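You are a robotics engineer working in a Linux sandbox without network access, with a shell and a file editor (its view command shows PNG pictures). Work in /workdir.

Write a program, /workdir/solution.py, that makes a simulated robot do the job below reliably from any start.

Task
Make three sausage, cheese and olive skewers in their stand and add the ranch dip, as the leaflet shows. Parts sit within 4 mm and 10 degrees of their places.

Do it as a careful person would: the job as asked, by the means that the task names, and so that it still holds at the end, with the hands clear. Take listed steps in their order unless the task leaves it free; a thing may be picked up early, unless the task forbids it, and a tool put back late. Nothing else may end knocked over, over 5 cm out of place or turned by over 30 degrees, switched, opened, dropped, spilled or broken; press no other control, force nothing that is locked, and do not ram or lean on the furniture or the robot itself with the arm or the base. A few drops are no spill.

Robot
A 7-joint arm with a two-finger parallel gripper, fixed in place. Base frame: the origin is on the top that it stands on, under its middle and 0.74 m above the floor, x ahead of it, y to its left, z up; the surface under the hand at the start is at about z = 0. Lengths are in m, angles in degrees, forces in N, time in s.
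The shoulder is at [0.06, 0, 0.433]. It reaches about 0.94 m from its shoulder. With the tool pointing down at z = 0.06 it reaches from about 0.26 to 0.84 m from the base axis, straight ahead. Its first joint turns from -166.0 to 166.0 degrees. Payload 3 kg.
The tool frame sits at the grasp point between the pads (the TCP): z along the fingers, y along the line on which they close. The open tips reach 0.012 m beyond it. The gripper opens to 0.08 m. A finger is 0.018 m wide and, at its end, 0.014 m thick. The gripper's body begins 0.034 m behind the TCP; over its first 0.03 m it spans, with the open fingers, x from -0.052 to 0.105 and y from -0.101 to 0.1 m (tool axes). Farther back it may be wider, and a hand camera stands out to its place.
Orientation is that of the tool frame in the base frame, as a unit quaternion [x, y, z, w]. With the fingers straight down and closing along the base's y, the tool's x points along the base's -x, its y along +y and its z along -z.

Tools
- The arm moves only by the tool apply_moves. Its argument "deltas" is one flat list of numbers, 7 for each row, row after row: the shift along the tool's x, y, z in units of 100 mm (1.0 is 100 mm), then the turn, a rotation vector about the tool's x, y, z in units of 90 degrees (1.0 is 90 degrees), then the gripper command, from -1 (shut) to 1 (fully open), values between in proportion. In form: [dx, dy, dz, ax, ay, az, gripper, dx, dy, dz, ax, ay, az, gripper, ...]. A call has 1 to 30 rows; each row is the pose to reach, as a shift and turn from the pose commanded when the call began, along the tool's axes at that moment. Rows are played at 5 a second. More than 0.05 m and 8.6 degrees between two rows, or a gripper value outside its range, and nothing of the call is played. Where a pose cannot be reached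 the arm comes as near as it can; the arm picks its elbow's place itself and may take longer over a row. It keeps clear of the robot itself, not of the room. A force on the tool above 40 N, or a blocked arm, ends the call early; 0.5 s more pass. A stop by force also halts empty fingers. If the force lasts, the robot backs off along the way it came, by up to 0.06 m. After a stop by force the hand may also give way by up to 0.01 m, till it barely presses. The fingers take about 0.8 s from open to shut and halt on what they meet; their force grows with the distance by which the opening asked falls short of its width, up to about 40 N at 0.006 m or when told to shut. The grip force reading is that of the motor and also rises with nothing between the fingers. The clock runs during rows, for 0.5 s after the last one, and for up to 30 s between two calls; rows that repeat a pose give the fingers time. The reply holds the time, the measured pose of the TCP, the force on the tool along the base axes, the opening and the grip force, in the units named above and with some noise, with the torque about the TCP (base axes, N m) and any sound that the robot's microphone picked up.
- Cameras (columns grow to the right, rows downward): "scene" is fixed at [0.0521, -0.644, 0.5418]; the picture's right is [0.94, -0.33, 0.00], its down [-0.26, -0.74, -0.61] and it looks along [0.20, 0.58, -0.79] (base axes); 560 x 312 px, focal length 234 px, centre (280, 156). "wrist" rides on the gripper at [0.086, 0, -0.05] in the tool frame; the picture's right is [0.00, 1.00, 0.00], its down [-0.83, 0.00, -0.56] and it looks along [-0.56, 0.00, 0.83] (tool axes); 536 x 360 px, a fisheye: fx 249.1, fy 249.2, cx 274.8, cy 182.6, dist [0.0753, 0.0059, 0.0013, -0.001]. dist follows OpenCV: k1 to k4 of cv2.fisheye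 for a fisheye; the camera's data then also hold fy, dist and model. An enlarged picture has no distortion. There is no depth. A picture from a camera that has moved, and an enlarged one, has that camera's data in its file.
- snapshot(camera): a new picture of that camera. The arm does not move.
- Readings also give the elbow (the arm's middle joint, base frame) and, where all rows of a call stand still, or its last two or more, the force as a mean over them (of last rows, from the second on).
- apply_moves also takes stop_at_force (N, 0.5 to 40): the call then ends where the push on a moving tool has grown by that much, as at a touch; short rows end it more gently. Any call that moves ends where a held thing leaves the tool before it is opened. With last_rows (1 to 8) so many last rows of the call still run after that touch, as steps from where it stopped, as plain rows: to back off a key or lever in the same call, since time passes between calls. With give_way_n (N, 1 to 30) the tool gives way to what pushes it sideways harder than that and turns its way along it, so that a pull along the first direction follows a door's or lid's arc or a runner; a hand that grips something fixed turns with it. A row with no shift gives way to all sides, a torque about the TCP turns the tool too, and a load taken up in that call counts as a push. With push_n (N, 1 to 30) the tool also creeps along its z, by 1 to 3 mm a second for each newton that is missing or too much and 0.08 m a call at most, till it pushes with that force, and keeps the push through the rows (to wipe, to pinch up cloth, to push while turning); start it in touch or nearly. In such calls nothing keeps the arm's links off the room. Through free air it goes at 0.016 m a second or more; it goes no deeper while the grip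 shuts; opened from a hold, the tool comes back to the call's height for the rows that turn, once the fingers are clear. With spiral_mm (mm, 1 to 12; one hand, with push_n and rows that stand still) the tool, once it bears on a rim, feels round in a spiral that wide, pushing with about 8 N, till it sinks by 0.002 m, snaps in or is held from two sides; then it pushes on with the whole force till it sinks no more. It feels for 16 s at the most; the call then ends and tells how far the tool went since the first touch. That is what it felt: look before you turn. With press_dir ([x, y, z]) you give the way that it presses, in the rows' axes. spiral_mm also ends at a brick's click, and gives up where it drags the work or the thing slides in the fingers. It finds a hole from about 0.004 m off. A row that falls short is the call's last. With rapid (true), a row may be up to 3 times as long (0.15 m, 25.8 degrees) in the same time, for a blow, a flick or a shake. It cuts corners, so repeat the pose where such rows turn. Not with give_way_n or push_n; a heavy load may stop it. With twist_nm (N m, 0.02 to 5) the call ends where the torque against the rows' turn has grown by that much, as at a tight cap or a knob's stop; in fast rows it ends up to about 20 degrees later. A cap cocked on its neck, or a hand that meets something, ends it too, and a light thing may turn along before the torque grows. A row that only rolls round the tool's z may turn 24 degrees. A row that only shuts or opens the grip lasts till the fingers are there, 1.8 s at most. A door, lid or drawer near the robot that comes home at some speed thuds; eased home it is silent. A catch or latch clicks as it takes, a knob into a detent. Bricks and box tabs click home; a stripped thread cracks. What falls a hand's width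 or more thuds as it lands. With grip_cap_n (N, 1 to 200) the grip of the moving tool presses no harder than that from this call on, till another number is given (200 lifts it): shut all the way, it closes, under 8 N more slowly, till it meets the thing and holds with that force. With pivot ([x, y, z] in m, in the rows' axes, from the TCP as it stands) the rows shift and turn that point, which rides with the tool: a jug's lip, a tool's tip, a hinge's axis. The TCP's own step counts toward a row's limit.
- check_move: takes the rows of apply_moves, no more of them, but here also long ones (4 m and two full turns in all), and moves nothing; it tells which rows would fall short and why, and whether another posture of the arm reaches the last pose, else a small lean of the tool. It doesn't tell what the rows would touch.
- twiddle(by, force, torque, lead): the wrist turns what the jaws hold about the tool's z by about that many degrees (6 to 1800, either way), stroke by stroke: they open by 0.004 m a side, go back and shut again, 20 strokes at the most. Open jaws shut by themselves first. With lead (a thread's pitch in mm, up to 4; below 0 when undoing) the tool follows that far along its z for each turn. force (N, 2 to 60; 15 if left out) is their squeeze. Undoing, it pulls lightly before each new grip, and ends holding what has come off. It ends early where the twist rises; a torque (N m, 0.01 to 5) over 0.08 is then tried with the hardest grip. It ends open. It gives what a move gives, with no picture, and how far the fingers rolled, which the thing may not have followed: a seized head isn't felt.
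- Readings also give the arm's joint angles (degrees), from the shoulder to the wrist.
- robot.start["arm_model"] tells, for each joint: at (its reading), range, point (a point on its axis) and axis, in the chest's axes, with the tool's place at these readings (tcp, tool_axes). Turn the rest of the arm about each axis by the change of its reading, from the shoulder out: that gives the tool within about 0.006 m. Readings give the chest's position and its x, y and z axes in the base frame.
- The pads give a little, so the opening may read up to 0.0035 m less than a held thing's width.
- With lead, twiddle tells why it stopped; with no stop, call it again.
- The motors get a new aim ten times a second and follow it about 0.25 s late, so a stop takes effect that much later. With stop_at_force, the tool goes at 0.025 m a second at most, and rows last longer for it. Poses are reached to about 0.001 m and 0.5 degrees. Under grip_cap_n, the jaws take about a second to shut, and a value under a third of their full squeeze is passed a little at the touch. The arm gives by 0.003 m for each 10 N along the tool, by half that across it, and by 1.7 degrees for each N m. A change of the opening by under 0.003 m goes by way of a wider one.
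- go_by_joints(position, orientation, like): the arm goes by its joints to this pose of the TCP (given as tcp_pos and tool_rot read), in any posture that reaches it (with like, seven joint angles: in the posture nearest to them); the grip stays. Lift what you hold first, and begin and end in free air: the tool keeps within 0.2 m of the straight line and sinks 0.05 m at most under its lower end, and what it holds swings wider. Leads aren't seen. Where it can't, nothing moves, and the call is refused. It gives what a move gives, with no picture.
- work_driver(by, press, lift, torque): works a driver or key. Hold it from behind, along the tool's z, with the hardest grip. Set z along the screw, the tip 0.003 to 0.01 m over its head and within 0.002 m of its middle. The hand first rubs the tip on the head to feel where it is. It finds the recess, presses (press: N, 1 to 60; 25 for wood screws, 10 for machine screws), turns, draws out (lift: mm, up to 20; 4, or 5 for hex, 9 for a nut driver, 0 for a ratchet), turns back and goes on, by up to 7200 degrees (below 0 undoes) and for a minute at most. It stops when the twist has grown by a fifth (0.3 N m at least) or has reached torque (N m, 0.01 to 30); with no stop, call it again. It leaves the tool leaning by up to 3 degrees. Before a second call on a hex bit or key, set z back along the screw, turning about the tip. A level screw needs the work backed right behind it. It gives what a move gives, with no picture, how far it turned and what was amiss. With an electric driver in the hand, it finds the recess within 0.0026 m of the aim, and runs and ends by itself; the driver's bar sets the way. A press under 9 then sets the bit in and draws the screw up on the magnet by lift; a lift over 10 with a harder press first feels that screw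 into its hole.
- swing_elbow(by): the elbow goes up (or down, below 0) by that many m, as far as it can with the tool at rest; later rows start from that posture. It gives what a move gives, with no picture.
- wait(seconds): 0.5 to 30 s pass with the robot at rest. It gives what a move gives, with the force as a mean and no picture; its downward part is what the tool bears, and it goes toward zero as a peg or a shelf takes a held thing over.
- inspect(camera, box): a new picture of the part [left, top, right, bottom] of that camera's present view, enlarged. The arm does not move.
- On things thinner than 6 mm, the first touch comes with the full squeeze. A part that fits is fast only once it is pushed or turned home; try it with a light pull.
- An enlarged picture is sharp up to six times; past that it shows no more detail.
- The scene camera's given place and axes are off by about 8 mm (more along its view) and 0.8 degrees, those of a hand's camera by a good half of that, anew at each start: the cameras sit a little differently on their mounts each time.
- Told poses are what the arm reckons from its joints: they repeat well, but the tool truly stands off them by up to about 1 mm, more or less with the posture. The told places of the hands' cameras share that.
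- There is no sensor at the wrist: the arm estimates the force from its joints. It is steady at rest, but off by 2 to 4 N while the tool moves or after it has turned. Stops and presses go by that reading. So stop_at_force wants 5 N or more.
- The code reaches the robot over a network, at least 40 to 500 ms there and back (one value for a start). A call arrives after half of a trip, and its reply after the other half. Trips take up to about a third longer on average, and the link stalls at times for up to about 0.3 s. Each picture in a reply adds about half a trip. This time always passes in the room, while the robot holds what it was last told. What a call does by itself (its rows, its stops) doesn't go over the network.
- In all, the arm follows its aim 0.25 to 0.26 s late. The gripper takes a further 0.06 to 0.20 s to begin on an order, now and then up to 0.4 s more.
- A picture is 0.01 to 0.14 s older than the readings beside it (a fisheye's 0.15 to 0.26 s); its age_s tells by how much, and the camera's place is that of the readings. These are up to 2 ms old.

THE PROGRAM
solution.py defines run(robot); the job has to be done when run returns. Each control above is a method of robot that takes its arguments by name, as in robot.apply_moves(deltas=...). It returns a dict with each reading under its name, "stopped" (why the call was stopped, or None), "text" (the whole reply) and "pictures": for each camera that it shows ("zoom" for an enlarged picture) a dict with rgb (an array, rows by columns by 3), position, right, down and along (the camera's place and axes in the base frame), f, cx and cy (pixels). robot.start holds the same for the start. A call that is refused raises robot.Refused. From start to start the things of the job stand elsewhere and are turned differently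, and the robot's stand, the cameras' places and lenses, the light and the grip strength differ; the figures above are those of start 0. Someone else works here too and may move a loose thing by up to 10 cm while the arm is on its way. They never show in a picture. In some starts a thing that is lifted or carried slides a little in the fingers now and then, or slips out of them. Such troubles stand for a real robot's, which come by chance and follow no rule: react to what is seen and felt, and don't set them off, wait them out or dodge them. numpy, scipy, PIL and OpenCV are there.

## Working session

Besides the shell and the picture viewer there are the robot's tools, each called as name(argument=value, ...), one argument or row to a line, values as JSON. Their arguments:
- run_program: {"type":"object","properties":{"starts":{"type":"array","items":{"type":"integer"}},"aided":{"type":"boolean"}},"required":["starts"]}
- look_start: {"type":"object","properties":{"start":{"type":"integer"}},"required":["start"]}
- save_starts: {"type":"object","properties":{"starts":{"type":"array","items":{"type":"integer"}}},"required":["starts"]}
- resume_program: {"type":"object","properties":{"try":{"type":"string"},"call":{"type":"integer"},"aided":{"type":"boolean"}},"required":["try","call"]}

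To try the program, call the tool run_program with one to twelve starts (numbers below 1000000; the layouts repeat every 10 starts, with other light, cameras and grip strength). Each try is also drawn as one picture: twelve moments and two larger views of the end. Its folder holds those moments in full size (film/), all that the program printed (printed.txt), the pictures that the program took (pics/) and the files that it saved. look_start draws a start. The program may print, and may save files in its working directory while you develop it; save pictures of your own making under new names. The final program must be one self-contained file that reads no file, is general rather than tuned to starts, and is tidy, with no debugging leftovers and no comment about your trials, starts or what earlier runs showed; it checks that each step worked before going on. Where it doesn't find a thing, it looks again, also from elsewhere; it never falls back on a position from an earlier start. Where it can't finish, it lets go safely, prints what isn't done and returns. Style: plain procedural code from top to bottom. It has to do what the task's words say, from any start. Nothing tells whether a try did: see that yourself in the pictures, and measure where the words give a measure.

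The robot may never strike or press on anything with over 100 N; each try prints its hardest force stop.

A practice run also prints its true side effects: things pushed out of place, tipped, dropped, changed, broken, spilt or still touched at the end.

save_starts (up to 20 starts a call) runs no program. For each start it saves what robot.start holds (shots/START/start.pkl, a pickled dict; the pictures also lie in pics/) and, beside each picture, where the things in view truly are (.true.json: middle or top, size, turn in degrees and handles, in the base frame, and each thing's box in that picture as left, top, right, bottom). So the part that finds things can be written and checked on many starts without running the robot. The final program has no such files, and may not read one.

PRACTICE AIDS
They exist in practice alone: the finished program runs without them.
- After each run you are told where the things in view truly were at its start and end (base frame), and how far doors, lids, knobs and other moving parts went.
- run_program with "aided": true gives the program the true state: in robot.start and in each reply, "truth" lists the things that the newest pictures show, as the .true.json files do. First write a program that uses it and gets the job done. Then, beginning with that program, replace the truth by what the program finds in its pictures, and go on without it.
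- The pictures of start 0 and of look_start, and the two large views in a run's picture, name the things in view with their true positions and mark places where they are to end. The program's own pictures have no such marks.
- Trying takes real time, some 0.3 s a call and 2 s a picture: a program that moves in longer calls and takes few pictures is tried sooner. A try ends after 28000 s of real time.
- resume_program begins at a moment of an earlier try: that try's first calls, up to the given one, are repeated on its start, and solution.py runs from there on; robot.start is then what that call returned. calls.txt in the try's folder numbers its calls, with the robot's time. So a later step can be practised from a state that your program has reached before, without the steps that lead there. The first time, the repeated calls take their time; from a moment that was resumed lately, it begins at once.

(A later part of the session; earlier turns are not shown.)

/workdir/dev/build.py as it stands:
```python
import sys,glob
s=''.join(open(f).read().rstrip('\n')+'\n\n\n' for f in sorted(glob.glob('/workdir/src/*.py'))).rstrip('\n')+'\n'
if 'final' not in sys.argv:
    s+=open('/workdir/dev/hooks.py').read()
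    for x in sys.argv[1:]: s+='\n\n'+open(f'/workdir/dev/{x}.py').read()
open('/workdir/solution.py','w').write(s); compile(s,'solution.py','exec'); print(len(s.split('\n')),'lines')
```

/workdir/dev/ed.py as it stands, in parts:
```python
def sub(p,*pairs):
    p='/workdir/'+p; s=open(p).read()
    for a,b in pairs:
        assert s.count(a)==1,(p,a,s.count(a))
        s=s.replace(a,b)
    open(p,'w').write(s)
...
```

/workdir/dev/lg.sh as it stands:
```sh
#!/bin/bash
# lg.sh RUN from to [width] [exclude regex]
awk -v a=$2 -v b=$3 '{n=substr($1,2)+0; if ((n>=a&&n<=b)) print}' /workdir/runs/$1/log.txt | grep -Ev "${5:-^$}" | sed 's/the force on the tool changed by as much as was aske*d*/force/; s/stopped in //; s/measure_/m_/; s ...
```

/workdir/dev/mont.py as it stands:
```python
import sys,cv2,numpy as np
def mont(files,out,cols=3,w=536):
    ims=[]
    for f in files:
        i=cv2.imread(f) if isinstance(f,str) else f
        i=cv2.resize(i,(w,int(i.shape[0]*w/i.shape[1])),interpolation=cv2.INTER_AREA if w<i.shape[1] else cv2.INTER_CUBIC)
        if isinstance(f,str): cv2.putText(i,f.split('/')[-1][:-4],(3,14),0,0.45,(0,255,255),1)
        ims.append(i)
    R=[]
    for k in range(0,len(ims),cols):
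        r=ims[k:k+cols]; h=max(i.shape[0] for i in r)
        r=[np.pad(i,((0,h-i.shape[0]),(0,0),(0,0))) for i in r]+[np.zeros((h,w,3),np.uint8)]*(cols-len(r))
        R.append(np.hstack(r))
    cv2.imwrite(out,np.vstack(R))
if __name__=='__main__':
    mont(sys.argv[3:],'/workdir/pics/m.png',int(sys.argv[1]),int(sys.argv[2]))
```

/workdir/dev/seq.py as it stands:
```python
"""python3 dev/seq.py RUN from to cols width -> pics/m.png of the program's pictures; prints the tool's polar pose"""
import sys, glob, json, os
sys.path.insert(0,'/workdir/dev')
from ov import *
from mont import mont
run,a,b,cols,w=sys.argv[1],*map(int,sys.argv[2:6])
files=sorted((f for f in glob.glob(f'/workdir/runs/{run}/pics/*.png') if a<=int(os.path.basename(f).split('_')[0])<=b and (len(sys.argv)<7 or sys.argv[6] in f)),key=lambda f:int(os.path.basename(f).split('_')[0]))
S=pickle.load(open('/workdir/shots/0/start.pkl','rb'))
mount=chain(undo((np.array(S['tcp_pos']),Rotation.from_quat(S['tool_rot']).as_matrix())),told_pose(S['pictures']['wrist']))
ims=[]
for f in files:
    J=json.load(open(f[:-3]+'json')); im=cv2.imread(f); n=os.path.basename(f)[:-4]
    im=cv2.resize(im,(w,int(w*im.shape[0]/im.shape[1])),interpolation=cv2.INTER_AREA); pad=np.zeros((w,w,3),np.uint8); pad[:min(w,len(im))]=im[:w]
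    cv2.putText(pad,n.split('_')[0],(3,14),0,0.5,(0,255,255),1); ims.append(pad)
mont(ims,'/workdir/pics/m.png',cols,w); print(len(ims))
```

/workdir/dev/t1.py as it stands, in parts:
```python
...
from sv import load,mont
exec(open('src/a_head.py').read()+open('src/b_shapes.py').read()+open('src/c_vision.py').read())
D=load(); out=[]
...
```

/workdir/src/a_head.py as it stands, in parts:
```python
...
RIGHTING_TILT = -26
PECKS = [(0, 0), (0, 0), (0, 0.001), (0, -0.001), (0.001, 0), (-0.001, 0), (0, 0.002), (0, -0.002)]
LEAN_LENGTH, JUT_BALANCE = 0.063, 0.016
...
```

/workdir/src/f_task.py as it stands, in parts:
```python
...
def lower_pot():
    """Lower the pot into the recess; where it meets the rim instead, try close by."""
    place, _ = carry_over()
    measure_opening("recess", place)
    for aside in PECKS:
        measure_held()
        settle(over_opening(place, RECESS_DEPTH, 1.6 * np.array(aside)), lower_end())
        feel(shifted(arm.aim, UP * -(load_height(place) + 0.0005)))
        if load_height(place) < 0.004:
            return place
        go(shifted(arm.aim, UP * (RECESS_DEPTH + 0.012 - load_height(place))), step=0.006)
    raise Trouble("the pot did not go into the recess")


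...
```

```bash
cd /workdir; for s in 72 76 70; do echo == $s; dev/lg.sh 033_start$s 44 9999 175 "BY JOINTS|SPOT|fit#[0-9]+ (measure_block|fit_pick|measure_opening|measure_again)|settle|SEATED|HELD|things|calibrated|FALLEN \(|LET GO" ; done
```

```text
== 72
47 GRASPS pick [ 0.186 -0.353 0.057] 40 [[262.653, 0.0, 0.0, 0.0], [277.653, 0.0, 0.0, 0.0]]
56 TOOK pick [-70.238, 0.376, 0.136, -27.071, 10.392, -0.177] [7.5, 49.1, -67.1, 146.1, 73.8, 54.2, -24.4] 0.0031
59 INJECTED DROP pick [ 0.278 -0.32 0.142]
60 PRINT Trouble: the pick left the fingers.
82 FALLEN GRASPS [ 0.294 -0.318 0.002] axis [ 0.93 0.36 -0. ] 7 [[21.048, 0.0, 0.002], [6.048, 0.0, 0.002]]
88 stop: row 7: the force on the tool passed its limit at 40 N (the [0.3249, -0.307, 0.0124] F [1.3, 2.4, 1.0] gap 0.0129
89 stop: row 7: force [0.3249, -0.3072, 0.0124] F [-1.3, -0.9, 0.9] gap 0.0129
93 TOOK pick [-49.219, 0.406, 0.058, 70.198, 0.0, 0.0] [-54.0, 33.9, -0.4, 146.6, -24.8, -0.5, -50.6] 0.002
99 SET DOWN [-65.786, 0.398, 0.107, 58.562, 0.007, 0.114]
120 FALLEN GRASPS [ 0.191 -0.36 0.027] axis [ 0.99 -0.13 0. ] 28 [[-7.473, 45.0, 0.002], [-22.473, 45.0, 0.002]]
130 TOOK pick [-65.462, 0.399, 0.074, 58.217, 45.166, 0.093] [-46.1, 38.3, -7.6, 127.9, -33.3, 53.3, -16.7] 0.0027
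133 OVER [-0.085 0. ] [-35.704, 0.401, 0.143, 80.518, -44.699, 0.147] [-124.2, 52.7, 59.0, 151.0, -10.7, 18.2, -103.7]
139 stop: row 7: force [0.3847, -0.2342, 0.1185] F [0.4, -2.4, -2.1] gap 0.0027
140 stop: row 4: force [0.3847, -0.2344, 0.1185] F [-1.5, -0.1, 1.2] gap 0.0027
149 stop: row 6: force [0.3851, -0.2337, 0.1182] F [0.1, 0.6, 2.1] gap 0.0027
150 stop: row 4: force [0.3851, -0.2338, 0.1182] F [-0.9, -0.8, 0.9] gap 0.0027
156 stop: row 6: force [0.3831, -0.2353, 0.1183] F [-3.6, -0.1, 1.0] gap 0.0027
157 stop: row 4: force [0.383, -0.2353, 0.1183] F [1.9, 0.4, 0.0] gap 0.0027
164 stop: row 21: force [0.3851, -0.2338, 0.0963] F [0.4, -0.1, 0.6] gap 0.0027
165 stop: row 5: force [0.3846, -0.234, 0.0962] F [-0.9, -0.2, 0.9] gap 0.0027
172 GRASPS pick [ 0.19 -0.314 0.057] 40 [[262.459, 0.0, 0.0, 0.0], [277.459, 0.0, 0.0, 0.0]]
181 TOOK pick [-67.111, 0.34, 0.136, -30.432, -0.183, -0.313] [-62.3, 13.0, -2.9, 164.1, 6.2, 2.9, 26.2] 0.0031
184 INJECTED DROP pick [ 0.254 -0.317 0.142]
185 PRINT Trouble: the pick left the fingers.
207 FALLEN GRASPS [ 0.278 -0.313 0.002] axis [ 0.98 0.19 -0. ] 17 [[10.915, 12.0, -0.06], [10.915, 0.0, -0.06]]
213 stop: row 7: force [0.2491, -0.3192, 0.014] F [-2.4, -0.6, 1.0] gap 0.0129
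214 stop: row 5: force [0.2492, -0.3194, 0.014] F [-0.4, -0.6, -0.9] gap 0.0129
218 TOOK pick [-59.399, 0.371, 0.059, 70.386, 12.016, -0.229] [-30.0, 34.5, -19.1, 150.8, 11.2, 2.6, -68.7] 0.0024
224 SET DOWN [-68.716, 0.358, 0.108, -28.856, 13.905, -0.189]
245 FALLEN GRASPS [ 0.188 -0.358 0.027] axis [-0.13 -0.99 -0. ] 40 [[-97.297, 45.0, 0.002], [-97.297, 52.0, 0.002]]
255 TOOK pick [-72.54, 0.413, 0.073, -24.549, 44.882, -0.034] [-82.6, 42.4, 4.5, 117.2, 11.3, 64.1, 10.0] 0.0027
259 OVER [-0.03 0. ] [-41.766, 0.435, 0.145, 86.456, -45.148, 0.009] [-132.1, 65.6, 61.0, 141.2, -34.0, 31.1, -88.9]
266 stop: row 6: force [0.384, -0.2904, 0.1188] F [-0.1, -0.6, -0.6] gap 0.0027
267 stop: row 4: force [0.384, -0.2905, 0.1188] F [1.0, 0.4, 0.5] gap 0.0027
273 stop: row 6: force [0.3838, -0.2898, 0.1186] F [-0.9, -0.8, -0.2] gap 0.0027
274 stop: row 4: force [0.3838, -0.2899, 0.1186] F [0.5, 1.3, 0.4] gap 0.0027
282 stop: row 7: force [0.3831, -0.2911, 0.1187] F [1.1, -0.6, -0.8] gap 0.0027
283 stop: row 4: force [0.3831, -0.2912, 0.1187] F [0.2, 0.4, 0.0] gap 0.0027
290 stop: row 7: force [0.3838, -0.2893, 0.1187] F [-1.7, 0.4, 0.4] gap 0.0027
291 stop: row 4: force [0.3838, -0.2894, 0.1187] F [2.2, 0.6, 0.4] gap 0.0027
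297 stop: row 6: force [0.3826, -0.2888, 0.1189] F [-1.9, 0.3, -0.2] gap 0.0027
298 stop: row 4: force [0.3826, -0.2888, 0.1189] F [-0.1, 1.2, 0.2] gap 0.0027
304 stop: row 7: force [0.384, -0.2912, 0.1187] F [0.4, 0.3, 0.6] gap 0.0027
305 stop: row 4: force [0.3839, -0.2908, 0.1187] F [0.5, 0.0, -0.7] gap 0.0027
314 stop: row 6: force [0.3829, -0.2915, 0.1188] F [-0.1, -0.2, 1.1] gap 0.0024
315 stop: row 4: force [0.3826, -0.2911, 0.1188] F [0.5, 0.4, -0.2] gap 0.0027
322 stop: row 22: force [0.3858, -0.2878, 0.0967] F [0.3, 0.5, 2.1] gap 0.0024
330 GRASPS pick [ 0.196 -0.274 0.057] 40 [[307.772, 10.0, 0.0, 0.0], [292.772, 10.0, 0.0, 0.0]]
339 TOOK pick [-63.452, 0.305, 0.136, 11.407, 10.06, -0.059] [-85.7, 11.0, 17.5, 163.9, -22.4, 16.5, 5.8] 0.0027
342 INJECTED DROP pick [ 0.253 -0.306 0.142]
343 PRINT Trouble: the pick left the fingers.
365 FALLEN GRASPS [ 0.207 -0.232 0.002] axis [-0.86 0.52 -0. ] 16 [[328.952, 12.0, 0.002], [328.952, 0.0, -0.01]]
371 stop: row 9: force [0.1798, -0.2147, 0.0141] F [0.2, 0.2, -0.7] gap 0.0129
372 stop: row 5: force [0.1797, -0.2151, 0.014] F [-1.7, 1.7, 1.4] gap 0.0129
376 TOOK pick [-60.599, 0.246, 0.059, 29.469, 11.472, 0.14] [-45.5, 30.5, 1.6, 164.0, 46.2, -4.6, -58.7] 0.0024
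382 SET DOWN [-72.069, 0.403, 0.108, 155.211, 12.041, 0.092]
404 FALLEN GRASPS [ 0.188 -0.358 0.027] axis [-0.13 -0.99 0. ] 40 [[-97.286, 45.0, 0.002], [-97.286, 52.0, 0.002]]
414 TOOK pick [-72.541, 0.412, 0.073, -24.357, 44.998, 0.127] [-80.7, 42.4, 2.7, 117.1, 12.8, 64.3, 8.7] 0.0027
418 OVER [0.025 0. ] [-46.697, 0.473, 0.144, 91.354, -45.343, 0.205] [-129.1, 64.8, 60.8, 132.7, -25.6, 36.4, -96.2]
425 stop: row 21: force [0.3848, -0.3437, 0.0968] F [-1.2, 1.9, 3.2] gap 0.0027
430 PRINT The three skewers and the dip are in the stand.
430 cpu 222 joints [-139.0, 58.5, 75.8, 136.6, -18.6, 44.4, -93.0]
== 76
48 GRASPS pick [0.327 0.168 0.057] 40 [[8.801, 10.0, 0.0, 0.0], [23.801, 10.0, 0.0, 0.0]]
57 TOOK pick [32.619, 0.316, 0.136, -23.984, 9.781, 0.048] [71.2, 13.8, -31.1, 161.0, 39.3, 19.6, -6.9] 0.0027
60 INJECTED DROP pick [0.326 0.233 0.142]
61 PRINT Trouble: the pick left the fingers.
83 FALLEN GRASPS [0.342 0.24 0.032] axis [0.35 0.94 0. ] 40 [[69.246, -12.0, -0.06], [69.246, 0.0, -0.06]]
89 stop: row 8: force [0.3307, 0.211, 0.0414] F [-0.3, 1.6, 2.0] gap 0.0129
90 stop: row 6: force [0.3307, 0.211, 0.0414] F [0.9, -1.8, -0.7] gap 0.0129
94 TOOK pick [37.914, 0.343, 0.087, 31.306, -11.845, 0.192] [28.4, 30.1, 0.0, 162.7, -20.4, -22.9, -21.3] 0.002
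99 stop: row 1: the force on the tool passed its limit at 40 N (the [0.4785, 0.0863, 0.0139] F [0.3, -1.4, -0.8] gap 0.0137
101 SET DOWN [11.151, 0.425, 0.084, 64.081, -9.824, -0.036]
124 FALLEN GRASPS [0.484 0.116 0.002] axis [0.25 0.97 0. ] 40 [[75.77, 0.0, 0.002], [75.77, 0.0, -0.01]]
130 stop: row 8: force [0.4937, 0.1468, 0.0125] F [-1.4, 0.1, 1.8] gap 0.014
135 TOOK pick [18.693, 0.457, 0.056, 57.178, 0.0, 0.0] [10.2, 36.8, 4.0, 137.7, -23.7, 6.0, -39.0] 0.002
141 SET DOWN [17.024, 0.469, 0.082, 28.005, -0.106, -0.044]
162 FALLEN GRASPS [0.485 0.115 0.002] axis [0.7 0.71 0. ] 40 [[45.443, 0.0, -0.01], [45.443, 0.0, 0.002]]
168 stop: row 9: force [0.4992, 0.1289, 0.0124] F [-1.2, -2.0, 1.9] gap 0.0129
169 stop: row 5: force [0.4991, 0.129, 0.0124] F [0.2, -0.7, -0.4] gap 0.0133
173 TOOK pick [16.397, 0.458, 0.058, 28.631, 0.044, -0.106] [11.3, 36.2, 2.3, 138.2, -14.9, 5.8, -17.1] 0.002
179 SET DOWN [16.382, 0.459, 0.084, 28.646, 0.044, -0.106]
200 FALLEN GRASPS [0.485 0.115 0.002] axis [0.7 0.71 0. ] 40 [[45.553, 0.0, -0.01], [45.553, 0.0, 0.002]]
203 PRINT Trouble: the pick is not where it was.
227 FALLEN GRASPS [0.43 0.169 0.002] axis [0.75 0.66 0. ] 40 [[41.267, 0.0, 0.002], [41.267, 0.0, -0.01]]
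233 stop: row 9: force [0.4529, 0.1899, 0.0123] F [-2.0, 2.3, 1.2] gap 0.0129
235 stop: row 1: the force on the tool passed its limit at 40 N (the [0.4531, 0.1903, 0.0123] F [0.1, -0.3, 0.2] gap 0.0047
239 TOOK pick [25.784, 0.436, 0.057, 15.542, 0.214, 0.081] [22.9, 35.1, 0.9, 142.1, -9.4, 3.0, -8.2] 0.002
245 SET DOWN [16.94, 0.468, 0.085, 27.983, 0.106, 0.044]
266 FALLEN GRASPS [0.485 0.115 0.002] axis [0.7 0.71 0. ] 40 [[45.381, 0.0, -0.01], [45.381, 0.0, 0.002]]
272 stop: row 10: force [0.4996, 0.1285, 0.0125] F [-2.0, -1.6, -0.2] gap 0.014
273 stop: row 7: force [0.4989, 0.1296, 0.0122] F [0.4, 1.0, 2.7] gap 0.014
275 stop: row 1: the force on the tool passed its limit at 40 N (the [0.4998, 0.1284, 0.0131] F [-0.5, 1.2, 3.2] gap 0.002
279 TOOK pick [16.33, 0.458, 0.058, 28.954, -0.106, -0.044] [9.8, 36.3, 3.0, 138.1, -18.3, 5.7, -14.9] 0.002
285 SET DOWN [16.174, 0.457, 0.084, 28.854, 0.0, 0.0]
307 FALLEN GRASPS [0.485 0.115 0.002] axis [0.7 0.71 0. ] 40 [[45.422, 0.0, -0.01], [45.422, 0.0, 0.002]]
317 TOOK pick [16.389, 0.458, 0.055, 29.001, 0.044, -0.106] [24.9, 36.9, -4.0, 137.6, 23.4, 6.0, -47.0] 0.002
323 SET DOWN [16.251, 0.459, 0.084, 28.672, 0.044, -0.106]
345 FALLEN GRASPS [0.485 0.115 0.002] axis [0.7 0.71 0. ] 40 [[45.267, 0.0, -0.01], [45.267, 0.0, 0.002]]
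351 stop: row 9: force [0.4995, 0.1293, 0.0122] F [-1.4, -1.5, 2.2] gap 0.014
356 TOOK pick [16.394, 0.457, 0.056, 28.889, -0.106, -0.044] [21.6, 36.6, -2.3, 138.2, 15.5, 5.3, -40.9] 0.002
362 SET DOWN [16.263, 0.458, 0.084, 28.765, 0.317, 0.132]
362 PRINT Trouble: no good hold of the pick was found.
367 GRASPS pick [0.288 0.162 0.057] 40 [[23.689, 10.0, 0.0, 0.0], [8.689, 10.0, 0.0, 0.0]]
376 TOOK pick [35.919, 0.28, 0.135, -12.411, 9.814, 0.167] [47.8, 8.5, -8.1, 168.6, 18.2, 13.0, -2.1] 0.0027
379 OVER [-0.085 0. ] [45.641, 0.373, 0.141, 31.735, 10.757, -0.211] [54.1, 14.8, -7.4, 153.3, -10.4, 21.6, -20.6]
385 stop: row 21: force [0.3221, 0.2649, 0.0937] F [0.7, 0.3, -0.8] gap 0.0027
386 stop: row 3: force [0.3221, 0.2649, 0.0936] F [-0.2, -1.9, -0.8] gap 0.0027
393 GRASPS pick [0.248 0.156 0.057] 40 [[38.798, 20.0, 0.0, 0.0], [23.798, 20.0, 0.0, 0.0]]
402 TOOK pick [39.989, 0.244, 0.136, -1.2, 20.033, -0.029] [53.8, 7.1, -12.2, 168.5, 5.8, 24.7, -3.0] 0.0027
405 INJECTED DROP pick [0.262 0.213 0.141]
406 PRINT Trouble: the pick left the fingers.
428 FALLEN GRASPS [0.234 0.171 0.027] axis [-0.29 -0.96 0. ] 10 [[72.914, 0.0, -0.06], [57.914, 0.0, -0.045]]
429 check: would fall short: row 23 (row 23: the arm would meet the robot's body; short by 0.034 m and 0.0 degrees; no clear posture reaches the last pose from here; it do [-2
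430 check: would fall short: row 23 (row 23: the arm would meet the robot's body; short by 0.034 m and 0.0 degrees; no clear posture reaches the last pose from here; it do [-2
431 check: would fall short: row 24 (row 24: the arm would meet the robot's body; short by 0.034 m and 0.0 degrees; no clear posture reaches the last pose from here; it do [-2
432 check: would fall short: row 24 (row 24: the arm would meet the robot's body; short by 0.034 m and 0.0 degrees; no clear posture reaches the last pose from here; it do [-2
433 check: would fall short: row 25 (row 25: the arm would meet the robot's body; short by 0.012 m and 0.0 degrees; no clear posture reaches the last pose from here; it do [-2
434 check: would fall short: row 25 (row 25: the arm would meet the robot's body; short by 0.012 m and 0.0 degrees; no clear posture reaches the last pose from here; it do [-2
435 check: would fall short: row 25 (row 25: the arm would meet the robot's body; short by 0.012 m and 0.0 degrees; no clear posture reaches the last pose from here; it do [-2
436 check: would fall short: row 25 (row 25: the arm would meet the robot's body; short by 0.014 m and 0.0 degrees; no clear posture reaches the last pose from here; it do [-2
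442 stop: row 9: force [0.2329, 0.1674, 0.0389] F [-0.5, 0.2, 1.5] gap 0.023
443 stop: row 7: force [0.2325, 0.1671, 0.0389] F [-1.2, -0.3, 0.3] gap 0.023
447 TOOK pick [44.156, 0.24, 0.084, -1.327, 12.148, -0.168] [53.5, 22.0, 1.6, 167.7, 38.9, 2.8, -26.8] 0.002
453 SET DOWN [-14.431, 0.26, 0.084, 89.693, 15.062, -0.146]
478 FALLEN GRASPS [ 0.311 -0.065 0.002] axis [-0.25 -0.97 -0. ] 40 [[-104.268, 0.0, -0.06], [75.732, 0.0, -0.06]]
485 stop: row 9: force [0.3192, -0.0355, 0.0122] F [-1.4, 2.0, -0.1] gap 0.0129
490 TOOK pick [-8.025, 0.261, 0.056, -96.195, 0.07, -0.09] [-8.2, 33.8, 0.0, 168.7, -0.2, -22.4, 96.2] 0.002
496 SET DOWN [34.272, 0.295, 0.107, -25.554, -0.334, -0.14]
516 FALLEN GRASPS [0.333 0.172 0.027] axis [0.99 0.15 0. ] 40 [[8.753, 52.0, 0.002], [8.753, 45.0, 0.002]]
526 TOOK pick [29.999, 0.355, 0.072, -20.921, 52.085, 0.225] [7.7, 42.9, 15.0, 122.7, 1.6, 66.4, 13.2] 0.0027
530 OVER [-0.03 0. ] [51.589, 0.334, 0.143, 130.697, -38.18, 0.3] [-35.1, 51.7, 63.2, 145.0, -34.3, 53.0, -118.4]
536 stop: row 6: force [0.2684, 0.2642, 0.1172] F [-0.5, -0.7, -0.1] gap 0.0027
563 FALLEN GRASPS [0.486 0.114 0.002] axis [0.7 0.72 0. ] 40 [[45.663, 12.0, 0.002], [60.663, 12.0, 0.002]]
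569 stop: row 9: force [0.5083, 0.1384, 0.014] F [-0.9, -2.2, 0.3] gap 0.0125
570 stop: row 7: force [0.5083, 0.1384, 0.014] F [-0.1, -0.8, -0.3] gap 0.0125
574 TOOK pick [17.172, 0.469, 0.059, 28.535, 11.99, -0.057] [23.1, 37.2, -4.6, 130.2, -6.5, 23.5, -20.3] 0.002
580 SET DOWN [29.783, 0.357, 0.109, -21.143, 12.656, 0.15]
601 FALLEN GRASPS [0.332 0.172 0.027] axis [0.99 0.16 0. ] 40 [[8.946, 52.0, 0.002], [8.946, 45.0, 0.002]]
611 TOOK pick [30.301, 0.354, 0.073, -21.377, 51.762, -0.261] [36.4, 42.1, -10.9, 122.4, 20.9, 69.3, -1.1] 0.0027
614 INJECTED DROP pick [0.234 0.256 0.144]
615 PRINT Trouble: the pick left the fingers.
647 FALLEN GRASPS [0.236 0.197 0.002] axis [-0.96 0.27 0. ] 0 []
657 PRINT Trouble: there was no room to grasp the pick.
683 FALLEN GRASPS [0.235 0.197 0.002] axis [-0.96 0.28 0. ] 0 []
692 PRINT Trouble: there was no room to grasp the pick.
720 FALLEN GRASPS [0.235 0.197 0.002] axis [-0.96 0.27 -0. ] 5 [[314.105, 0.0, -0.045], [149.105, -12.0, -0.045]]
727 stop: row 8: force [0.2493, 0.1942, 0.0123] F [1.1, 0.1, 1.4] gap 0.023
728 stop: row 7: force [0.249, 0.1941, 0.0124] F [-1.6, 1.1, -1.1] gap 0.023
732 TOOK pick [45.763, 0.271, 0.058, -91.558, -0.122, 0.3] [36.0, 34.2, 13.7, 166.9, 21.2, -22.0, 73.4] 0.002
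739 SET DOWN [30.505, 0.302, 0.107, 158.327, 0.571, 0.044]
762 FALLEN GRASPS [0.332 0.156 0.027] axis [ 0.99 0.17 -0. ] 40 [[9.656, 52.0, 0.002], [9.656, 45.0, 0.002]]
772 TOOK pick [28.019, 0.347, 0.073, -18.322, 51.896, -0.002] [28.8, 41.0, -5.3, 123.6, 15.2, 67.8, 0.7] 0.0027
776 OVER [0.025 0. ] [61.013, 0.312, 0.146, 91.855, -37.801, 0.001] [-41.4, 50.8, 60.6, 160.6, -40.1, 25.8, -92.5]
782 stop: row 22: force [0.2138, 0.2878, 0.0974] F [-1.7, 1.2, 2.0] gap 0.0027
787 PRINT The three skewers and the dip are in the stand.
787 cpu 459 joints [-60.3, 53.5, 88.5, 162.9, -30.6, 41.7, -87.8]
== 70
56 GRASPS pick [ 0.166 -0.329 0.057] 40 [[277.782, 0.0, 0.0, 0.0], [262.782, 0.0, 0.0, 0.0]]
65 TOOK pick [-71.968, 0.346, 0.136, -10.166, 0.011, -0.162] [-24.3, 18.7, -33.7, 158.1, 59.4, 11.9, -33.4] 0.0027
68 INJECTED DROP pick [ 0.282 -0.376 0.142]
69 PRINT Trouble: the pick left the fingers.
92 FALLEN GRASPS [ 0.276 -0.316 0.002] axis [0.99 0.11 0. ] 34 [[6.358, 0.0, 0.002], [6.358, 12.0, 0.002]]
98 stop: row 8: force [0.3077, -0.313, 0.0126] F [0.0, 0.5, 0.3] gap 0.013
99 stop: row 7: force [0.3078, -0.3131, 0.0126] F [0.3, 0.2, 0.4] gap 0.013
103 TOOK pick [-51.648, 0.399, 0.058, 58.07, 0.337, 0.134] [-51.2, 33.4, -0.4, 148.6, -0.5, -1.8, -57.5] 0.0019
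109 SET DOWN [-59.557, 0.518, 0.113, -28.173, 0.893, -0.063]
130 FALLEN GRASPS [ 0.321 -0.416 0.032] axis [ 0.04 -1. -0. ] 40 [[-87.89, 45.0, 0.002], [-87.89, 52.0, 0.002]]
140 TOOK pick [-59.755, 0.522, 0.078, -28.213, 45.408, -0.028] [-69.9, 54.3, 5.3, 91.0, 11.9, 77.8, 15.6] 0.0025
143 OVER [-0.085 0. ] [-47.009, 0.526, 0.145, 64.446, -44.982, 0.004] [-124.8, 65.2, 56.7, 134.4, -31.9, 11.2, -71.3]
149 stop: row 6: force [0.4181, -0.3843, 0.1188] F [-0.6, -0.1, 1.1] gap 0.0025
150 stop: row 4: force [0.4177, -0.3843, 0.1188] F [0.3, 0.0, 0.8] gap 0.0025
156 stop: row 7: force [0.4171, -0.385, 0.1191] F [0.2, 0.1, 0.8] gap 0.0025
157 stop: row 4: force [0.4169, -0.3847, 0.1191] F [-0.5, 0.3, 0.8] gap 0.0025
163 stop: row 6: force [0.4158, -0.385, 0.119] F [0.1, 0.9, 1.2] gap 0.0025
164 stop: row 4: force [0.4158, -0.3851, 0.119] F [0.0, -0.2, 0.1] gap 0.0025
178 GRASPS pick [ 0.16 -0.29 0.057] 40 [[277.397, 10.0, 0.0, 0.0], [262.397, 10.0, 0.0, 0.0]]
187 TOOK pick [-70.773, 0.307, 0.136, -11.916, 10.231, 0.166] [-75.2, 10.2, 4.4, 164.3, 5.6, 15.5, 6.2] 0.0027
190 INJECTED DROP pick [ 0.296 -0.368 0.142]
191 PRINT Trouble: the pick left the fingers.
212 FALLEN GRASPS [ 0.251 -0.338 0.025] axis [ 0.03 -0.89 0.45] 40 [[-88.265, 25.0, 0.002], [91.735, -25.0, 0.002]]
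218 stop: row 8: force [0.253, -0.369, 0.0448] F [0.3, 0.3, 0.3] gap 0.013
223 TOOK pick [-62.447, 0.415, 0.088, -25.822, 24.987, 0.052] [-71.5, 31.4, 5.9, 133.5, 9.9, 39.0, 13.4] 0.0024
226 OVER [-0.03 0. ] [-52.263, 0.49, 0.146, 69.366, -38.483, -0.243] [-131.4, 58.9, 56.5, 139.0, -38.0, 14.0, -67.4]
235 stop: row 6: force [0.3599, -0.3883, 0.1203] F [-1.3, 0.0, 0.4] gap 0.0024
236 stop: row 4: force [0.3602, -0.3883, 0.1203] F [-0.7, -0.2, 0.9] gap 0.0024
243 stop: row 6: force [0.3604, -0.3894, 0.1201] F [0.2, 0.1, 0.9] gap 0.0024
244 stop: row 4: force [0.3604, -0.3895, 0.1201] F [-0.2, 0.2, 0.5] gap 0.0024
250 stop: row 6: force [0.3587, -0.3883, 0.12] F [-0.1, 0.0, 0.9] gap 0.0024
251 stop: row 4: force [0.3589, -0.3882, 0.12] F [0.0, 0.5, 0.6] gap 0.0024
258 stop: row 21: force [0.3613, -0.3884, 0.098] F [0.5, -0.4, 0.8] gap 0.0024
259 stop: row 5: force [0.361, -0.3883, 0.098] F [0.5, -0.2, 0.9] gap 0.0024
266 GRASPS pick [ 0.154 -0.25 0.057] 40 [[292.43, 10.0, 0.0, 0.0], [277.43, 10.0, 0.0, 0.0]]
275 TOOK pick [-69.027, 0.267, 0.136, 1.449, 9.992, 0.078] [-94.2, 7.8, 19.9, 170.5, -17.3, 12.7, 10.4] 0.0027
278 INJECTED DROP pick [ 0.195 -0.297 0.142]
279 PRINT Trouble: the pick left the fingers.
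301 FALLEN GRASPS [ 0.222 -0.292 0.002] axis [ 0.83 -0.56 -0. ] 40 [[-34.29, 0.0, 0.002], [-34.29, 0.0, -0.025]]
307 stop: row 8: force [0.2502, -0.3088, 0.0125] F [-0.4, -0.2, -0.1] gap 0.013
308 stop: row 6: force [0.2494, -0.3085, 0.0126] F [-0.2, 0.7, 3.0] gap 0.013
312 TOOK pick [-58.316, 0.361, 0.057, 24.018, -0.547, 0.169] [-59.3, 32.6, 0.4, 154.8, -1.4, -7.8, -23.3] 0.0019
318 SET DOWN [-61.171, 0.512, 0.112, -26.886, 2.916, 0.049]
339 FALLEN GRASPS [ 0.304 -0.415 0.032] axis [ 0.03 -1. 0. ] 40 [[-88.266, 45.0, 0.002], [-88.266, 52.0, 0.002]]
349 TOOK pick [-61.229, 0.514, 0.078, -27.295, 44.793, -0.18] [-58.5, 53.3, -9.3, 93.1, 22.7, 78.8, 7.9] 0.0024
352 OVER [ 0.025 -0. ] [-57.511, 0.462, 0.145, 75.132, -45.721, 0.059] [-139.0, 56.1, 58.4, 143.1, -6.8, 16.3, -100.5]
359 stop: row 7: force [0.3079, -0.3902, 0.1182] F [0.1, 0.1, 1.2] gap 0.0023
360 stop: row 4: force [0.3082, -0.3901, 0.1182] F [-0.1, 0.0, 0.8] gap 0.0023
369 stop: row 22: force [0.3077, -0.3905, 0.0963] F [-0.4, -1.6, 0.3] gap 0.0023
370 stop: row 5: force [0.3076, -0.3904, 0.0963] F [1.0, 0.2, 0.4] gap 0.0023
374 PRINT The three skewers and the dip are in the stand.
374 cpu 232 joints [-154.3, 50.3, 77.0, 147.3, -3.8, 25.9, -94.1]
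```

```bash
cd /workdir; grep -E "HELD|TOOK|settle|measure_opening" runs/033_start72/log.txt | sed -n '3,32p' | cut -c1-170; echo; grep -E "HELD|TOOK|settle" runs/033_start70/log.txt | sed -n '5,34p' | cut -c1-170; cat dev/ov.py | head -50
```

```text
[93 213s] HELD [ 0.0848 -0.      0.0106] fit#56 s=0.20 t 89.6 err [ 0.4 -0.2 -0.1] true yaw -69.0 tilt 90
[93 213s] TOOK pick [-49.219, 0.406, 0.058, 70.198, 0.0, 0.0] [-54.0, 33.9, -0.4, 146.6, -24.8, -0.5, -50.6] 0.002
[130 301s] HELD [ 0.0608 -0.0008  0.0646] fit#89 s=0.52 t 89.8 err [ 0.4 -0.8 -0.6] true yaw -97.0 tilt 90
[130 301s] TOOK pick [-65.462, 0.399, 0.074, 58.217, 45.166, 0.093] [-46.1, 38.3, -7.6, 127.9, -33.3, 53.3, -16.7] 0.0027
[134 309s] fit#91 measure_opening socket s=0.80 at [ 0.3865 -0.2332  0.03  ] d=0.1 yaw -90 tilt 0.0 
[136 309s] HELD [ 0.0608 -0.0008  0.0648] fit#103 s=0.42 t 0.0 err [-0.6 -0.5 -1.4] true yaw -47.0 tilt 0
[138 317s] settle miss [ 0.1 -0.2 -0.4]
[143 323s] HELD [ 0.0609 -0.0008  0.0645] fit#106 s=0.42 t 0.2 err [-0.7 -0.6 -1.3] true yaw -47.0 tilt 0
[148 332s] settle miss [ 0.6  0.3 -0.2]
[153 338s] HELD [ 0.061  -0.0008  0.0643] fit#109 s=0.42 t 0.5 err [-0.3 -0.9 -0.4] true yaw -47.0 tilt 0
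[155 344s] settle miss [-0.2  0.  -0. ]
[160 350s] HELD [ 0.0611 -0.0008  0.0641] fit#112 s=0.45 t 0.2 err [-0.3 -0.6 -1. ] true yaw -47.0 tilt 0
[163 357s] settle miss [-0.2 -0.1  0.2]
[181 390s] HELD [ 0.0002 -0.0006  0.0871] fit#127 s=0.60 t 0.4 err [ 0.4 -1.4 -0.7] true yaw -98.0 tilt 0
[181 390s] TOOK pick [-67.111, 0.34, 0.136, -30.432, -0.183, -0.313] [-62.3, 13.0, -2.9, 164.1, 6.2, 2.9, 26.2] 0.0031
[218 461s] HELD [ 0.0191 -0.0005  0.0179] fit#160 s=0.32 t 88.0 err [ 0.5 -0.1  1.1] true yaw -79.0 tilt 90
[218 461s] TOOK pick [-59.399, 0.371, 0.059, 70.386, 12.016, -0.229] [-30.0, 34.5, -19.1, 150.8, 11.2, 2.6, -68.7] 0.0024
[255 542s] HELD [ 0.0622 -0.0006  0.0643] fit#193 s=0.46 t 90.0 err [ 0.4 -0.3  0.3] true yaw 171.0 tilt 91
[255 542s] TOOK pick [-72.54, 0.413, 0.073, -24.549, 44.882, -0.034] [-82.6, 42.4, 4.5, 117.2, 11.3, 64.1, 10.0] 0.0027
[260 553s] fit#195 measure_opening socket s=0.79 at [ 0.3856 -0.2883  0.03  ] d=0.1 yaw -90 tilt 0.0 
[262 553s] HELD [ 0.0614 -0.0005  0.0652] fit#207 s=0.46 t 0.5 err [-0.9 -0.2 -1.4] true yaw 23.0 tilt 0
[265 563s] settle miss [-0.1 -0.   0.2]
[270 568s] HELD [ 0.0615 -0.0005  0.065 ] fit#210 s=0.48 t 0.4 err [-0.7 -0.2 -0.4] true yaw 23.0 tilt 1
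[272 574s] settle miss [ 0.1 -0.1 -0.1]
[277 580s] HELD [ 0.0617 -0.0005  0.0644] fit#213 s=0.47 t 0.6 err [-0.1 -0.3 -0.4] true yaw 23.0 tilt 1
[281 588s] settle miss [-0.  -0.3 -0.7]
[286 594s] HELD [ 0.0619 -0.0006  0.0642] fit#216 s=0.48 t 0.5 err [-0.7 -0.2 -1.4] true yaw 22.0 tilt 0
[289 601s] settle miss [-0.4  0.1 -0.7]
[294 607s] HELD [ 0.0619 -0.0005  0.0642] fit#219 s=0.48 t 0.1 err [-0.5 -0.9 -0.3] true yaw 22.0 tilt 0
[296 613s] settle miss [0.3 0.3 0.2]

[140 325s] HELD [ 0.0628 -0.0008  0.0638] fit#90 s=0.29 t 90.3 err [ 0.5 -1.2 -0.7] true yaw 1.0 tilt 90
[140 325s] TOOK pick [-59.755, 0.522, 0.078, -28.213, 45.408, -0.028] [-69.9, 54.3, 5.3, 91.0, 11.9, 77.8, 15.6] 0.0025
[146 333s] HELD [ 0.0629 -0.0005  0.0638] fit#104 s=0.47 t 0.3 err [-1.  -0.7 -0.6] true yaw -180.0 tilt 0
[148 340s] settle miss [-0.   0.3 -0.3]
[153 346s] HELD [ 0.063  -0.0005  0.0633] fit#107 s=0.47 t 0.8 err [-0.9 -0.7 -0.6] true yaw -179.0 tilt 0
[155 351s] settle miss [-0.4  0.3 -0.1]
[160 356s] HELD [ 0.0632 -0.0005  0.063 ] fit#110 s=0.45 t 0.1 err [-0.8 -0.6 -0.3] true yaw -179.0 tilt 1
[162 361s] settle miss [0.2 0.4 0.1]
[167 366s] HELD [ 0.0633 -0.0005  0.0627] fit#113 s=0.47 t 0.4 err [-1.  -0.9 -0. ] true yaw -179.0 tilt 1
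[170 372s] settle miss [-0.5 -0.2 -0.3]
[187 400s] HELD [-0.0133 -0.0009  0.0852] fit#128 s=0.57 t 0.3 err [-0.1 -1.6 -0.5] true yaw -82.0 tilt 0
[187 400s] TOOK pick [-70.773, 0.307, 0.136, -11.916, 10.231, 0.166] [-75.2, 10.2, 4.4, 164.3, 5.6, 15.5, 6.2] 0.0027
[223 478s] HELD [ 0.0538 -0.0005  0.0736] fit#160 s=0.49 t 63.4 err [-0.5 -0.7 -0.6] true yaw -15.0 tilt 64
[223 478s] TOOK pick [-62.447, 0.415, 0.088, -25.822, 24.987, 0.052] [-71.5, 31.4, 5.9, 133.5, 9.9, 39.0, 13.4] 0.0024
[229 486s] HELD [ 0.0542 -0.0006  0.0725] fit#174 s=0.41 t 0.7 err [-1.3 -1.1  0.3] true yaw 72.0 tilt 1
[234 496s] settle miss [-0.2 -0.7 -0.5]
[239 502s] HELD [ 0.0541 -0.0006  0.0729] fit#177 s=0.42 t 0.2 err [-1.5 -1.1 -0.3] true yaw 72.0 tilt 0
[242 508s] settle miss [ 0.4 -0.2 -0.1]
[247 513s] HELD [ 0.0543 -0.0005  0.0718] fit#180 s=0.39 t 1.0 err [-1.7 -1.1  0.5] true yaw 72.0 tilt 1
[249 519s] settle miss [ 0.1 -0.  -0.3]
[254 524s] HELD [ 0.0543 -0.0005  0.072 ] fit#183 s=0.39 t 0.2 err [-1.8 -0.3 -0.4] true yaw 72.0 tilt 0
[257 530s] settle miss [ 0.1  0.4 -0.2]
[275 560s] HELD [-0.014  -0.0008  0.0854] fit#198 s=0.57 t 0.3 err [ 0.1 -1.  -0.7] true yaw -82.0 tilt 0
[275 560s] TOOK pick [-69.027, 0.267, 0.136, 1.449, 9.992, 0.078] [-94.2, 7.8, 19.9, 170.5, -17.3, 12.7, 10.4] 0.0027
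[312 628s] HELD [ 0.0852 -0.0006  0.0158] fit#230 s=0.25 t 86.7 err [ 0.3 -0.7 -2.8] true yaw -124.0 tilt 90
[312 628s] TOOK pick [-58.316, 0.361, 0.057, 24.018, -0.547, 0.169] [-59.3, 32.6, 0.4, 154.8, -1.4, -7.8, -23.3] 0.0019
[349 710s] HELD [ 0.0629 -0.0006  0.063 ] fit#263 s=0.36 t 90.4 err [ 0.  -0.8 -0.5] true yaw -179.0 tilt 91
[349 710s] TOOK pick [-61.229, 0.514, 0.078, -27.295, 44.793, -0.18] [-58.5, 53.3, -9.3, 93.1, 22.7, 78.8, 7.9] 0.0024
[355 719s] HELD [ 0.0639 -0.0007  0.0622] fit#277 s=0.47 t 0.8 err [-0.5 -0.3 -1.1] true yaw -29.0 tilt 1
[358 727s] settle miss [-0.3 -0.  -0.5]
"""overlay: python3 dev/ov.py RUN cols width fit# ...  (-> pics/m.png)"""
import sys,pickle,glob,cv2,numpy as np
sys.path.insert(0,'/workdir/dev')
from mont import mont
exec(''.join(open(f).read()+'\n' for f in sorted(glob.glob('/workdir/src/*.py'))))
world.random=np.random.default_rng(0)
def loadrun(run):
    d=glob.glob(f'/workdir/runs/{run}')[0]; return d,pickle.load(open(d+'/fits.pkl','rb'))
import json,functools
@functools.cache
def index(d): return [(f[:-4]+'png',json.load(open(f))) for f in sorted(glob.glob(d+'/pics/*.json')) if not f.endswith('true.json') and 'scene' not in f and '/000_' not in f]
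def picfile(d,v):
    c=[(k,f) for k,(f,j) in enumerate(index(d)) if np.allclose(j['position'],v['position'],atol=1e-5) and abs(j['f']-v['f'])<1e-3 and abs(j['cx']-v['cx'])+abs(j['cy']-v['cy'])<1e-3]
    return min(c,key=lambda t:abs(t[0]-v.get('pic',0)))[1]
def getviews(d,F):
    arm.mount,arm.slack=F['mount'],F['slack']; V=[]
    for v in F['views']:
        f=picfile(d,v); V.append(dict(v,rgb=cv2.imread(f)[...,::-1].copy()))
    return V
def draw(v,shape,pose,in_hand=False,label='',im=None,col=(0,255,0)):
    if im is None: im=v['rgb'][...,::-1].copy()
    cam=arm.mount if in_hand else camera_pose(v)
    pts,_,_=outline(shape,pose,v,cam)
    for p in project(v,carry(pose,pts),cam): cv2.circle(im,tuple((p*16).astype(int)),14,col,-1,cv2.LINE_AA,4)
    cv2.putText(im,label,(3,18),0,0.6,(0,255,255),2); return im
if __name__=='__main__':
    d,P=loadrun(sys.argv[1]); out=[]
    for k in sys.argv[4:]:
        F=P['fits'][int(k)]
        for v in getviews(d,F): out.append(draw(v,SHAPES[F['kind']],F['out'][0],F['in_hand'],f"#{k} c{v['call']} {F['out'][1]:.2f}"))
    mont(out,'/workdir/pics/m.png',int(sys.argv[2]),int(sys.argv[3]))
```

```bash
cd /workdir; python3 - <<'E'
import sys; sys.path.insert(0,'dev')
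from ed import *
sub('src/a_head.py',("PECKS = [(0, 0), (0, 0), (0, 0.001), (0, -0.001), (0.001, 0), (-0.001, 0), (0, 0.002), (0, -0.002)]",
"PECKS = 0.001 * np.array([(0, 0), (0, 0), (0, -1), (0, 1), (0, -2), (1, 0), (-1, 0), (0, 2), (0, -3), (0, 3)])"))
sub('src/f_task.py',("1.6 * np.array(aside)","1.6 * aside"))
E
python3 dev/seq.py 032_start101 255 400 8 200 zoom
```

```text
34
```

```bash
cd /workdir && python3 dev/build.py final && python3 dev/lint.py; wc -l solution.py; ls runs | tail -20
```

```text
1927 lines
default never used grasp_pose aside
{}
lines 1927 >140: 0 >130: 24 max 140
1926 solution.py
027_start45
027_start48
028_start56
028_start57
029_start56
029_start59
030_start58
030_start59
030_start62
031_start60
031_start61
032_start100
032_start101
032_start102
032_start103
032_start104
032_start105
033_start70
033_start72
033_start76
```

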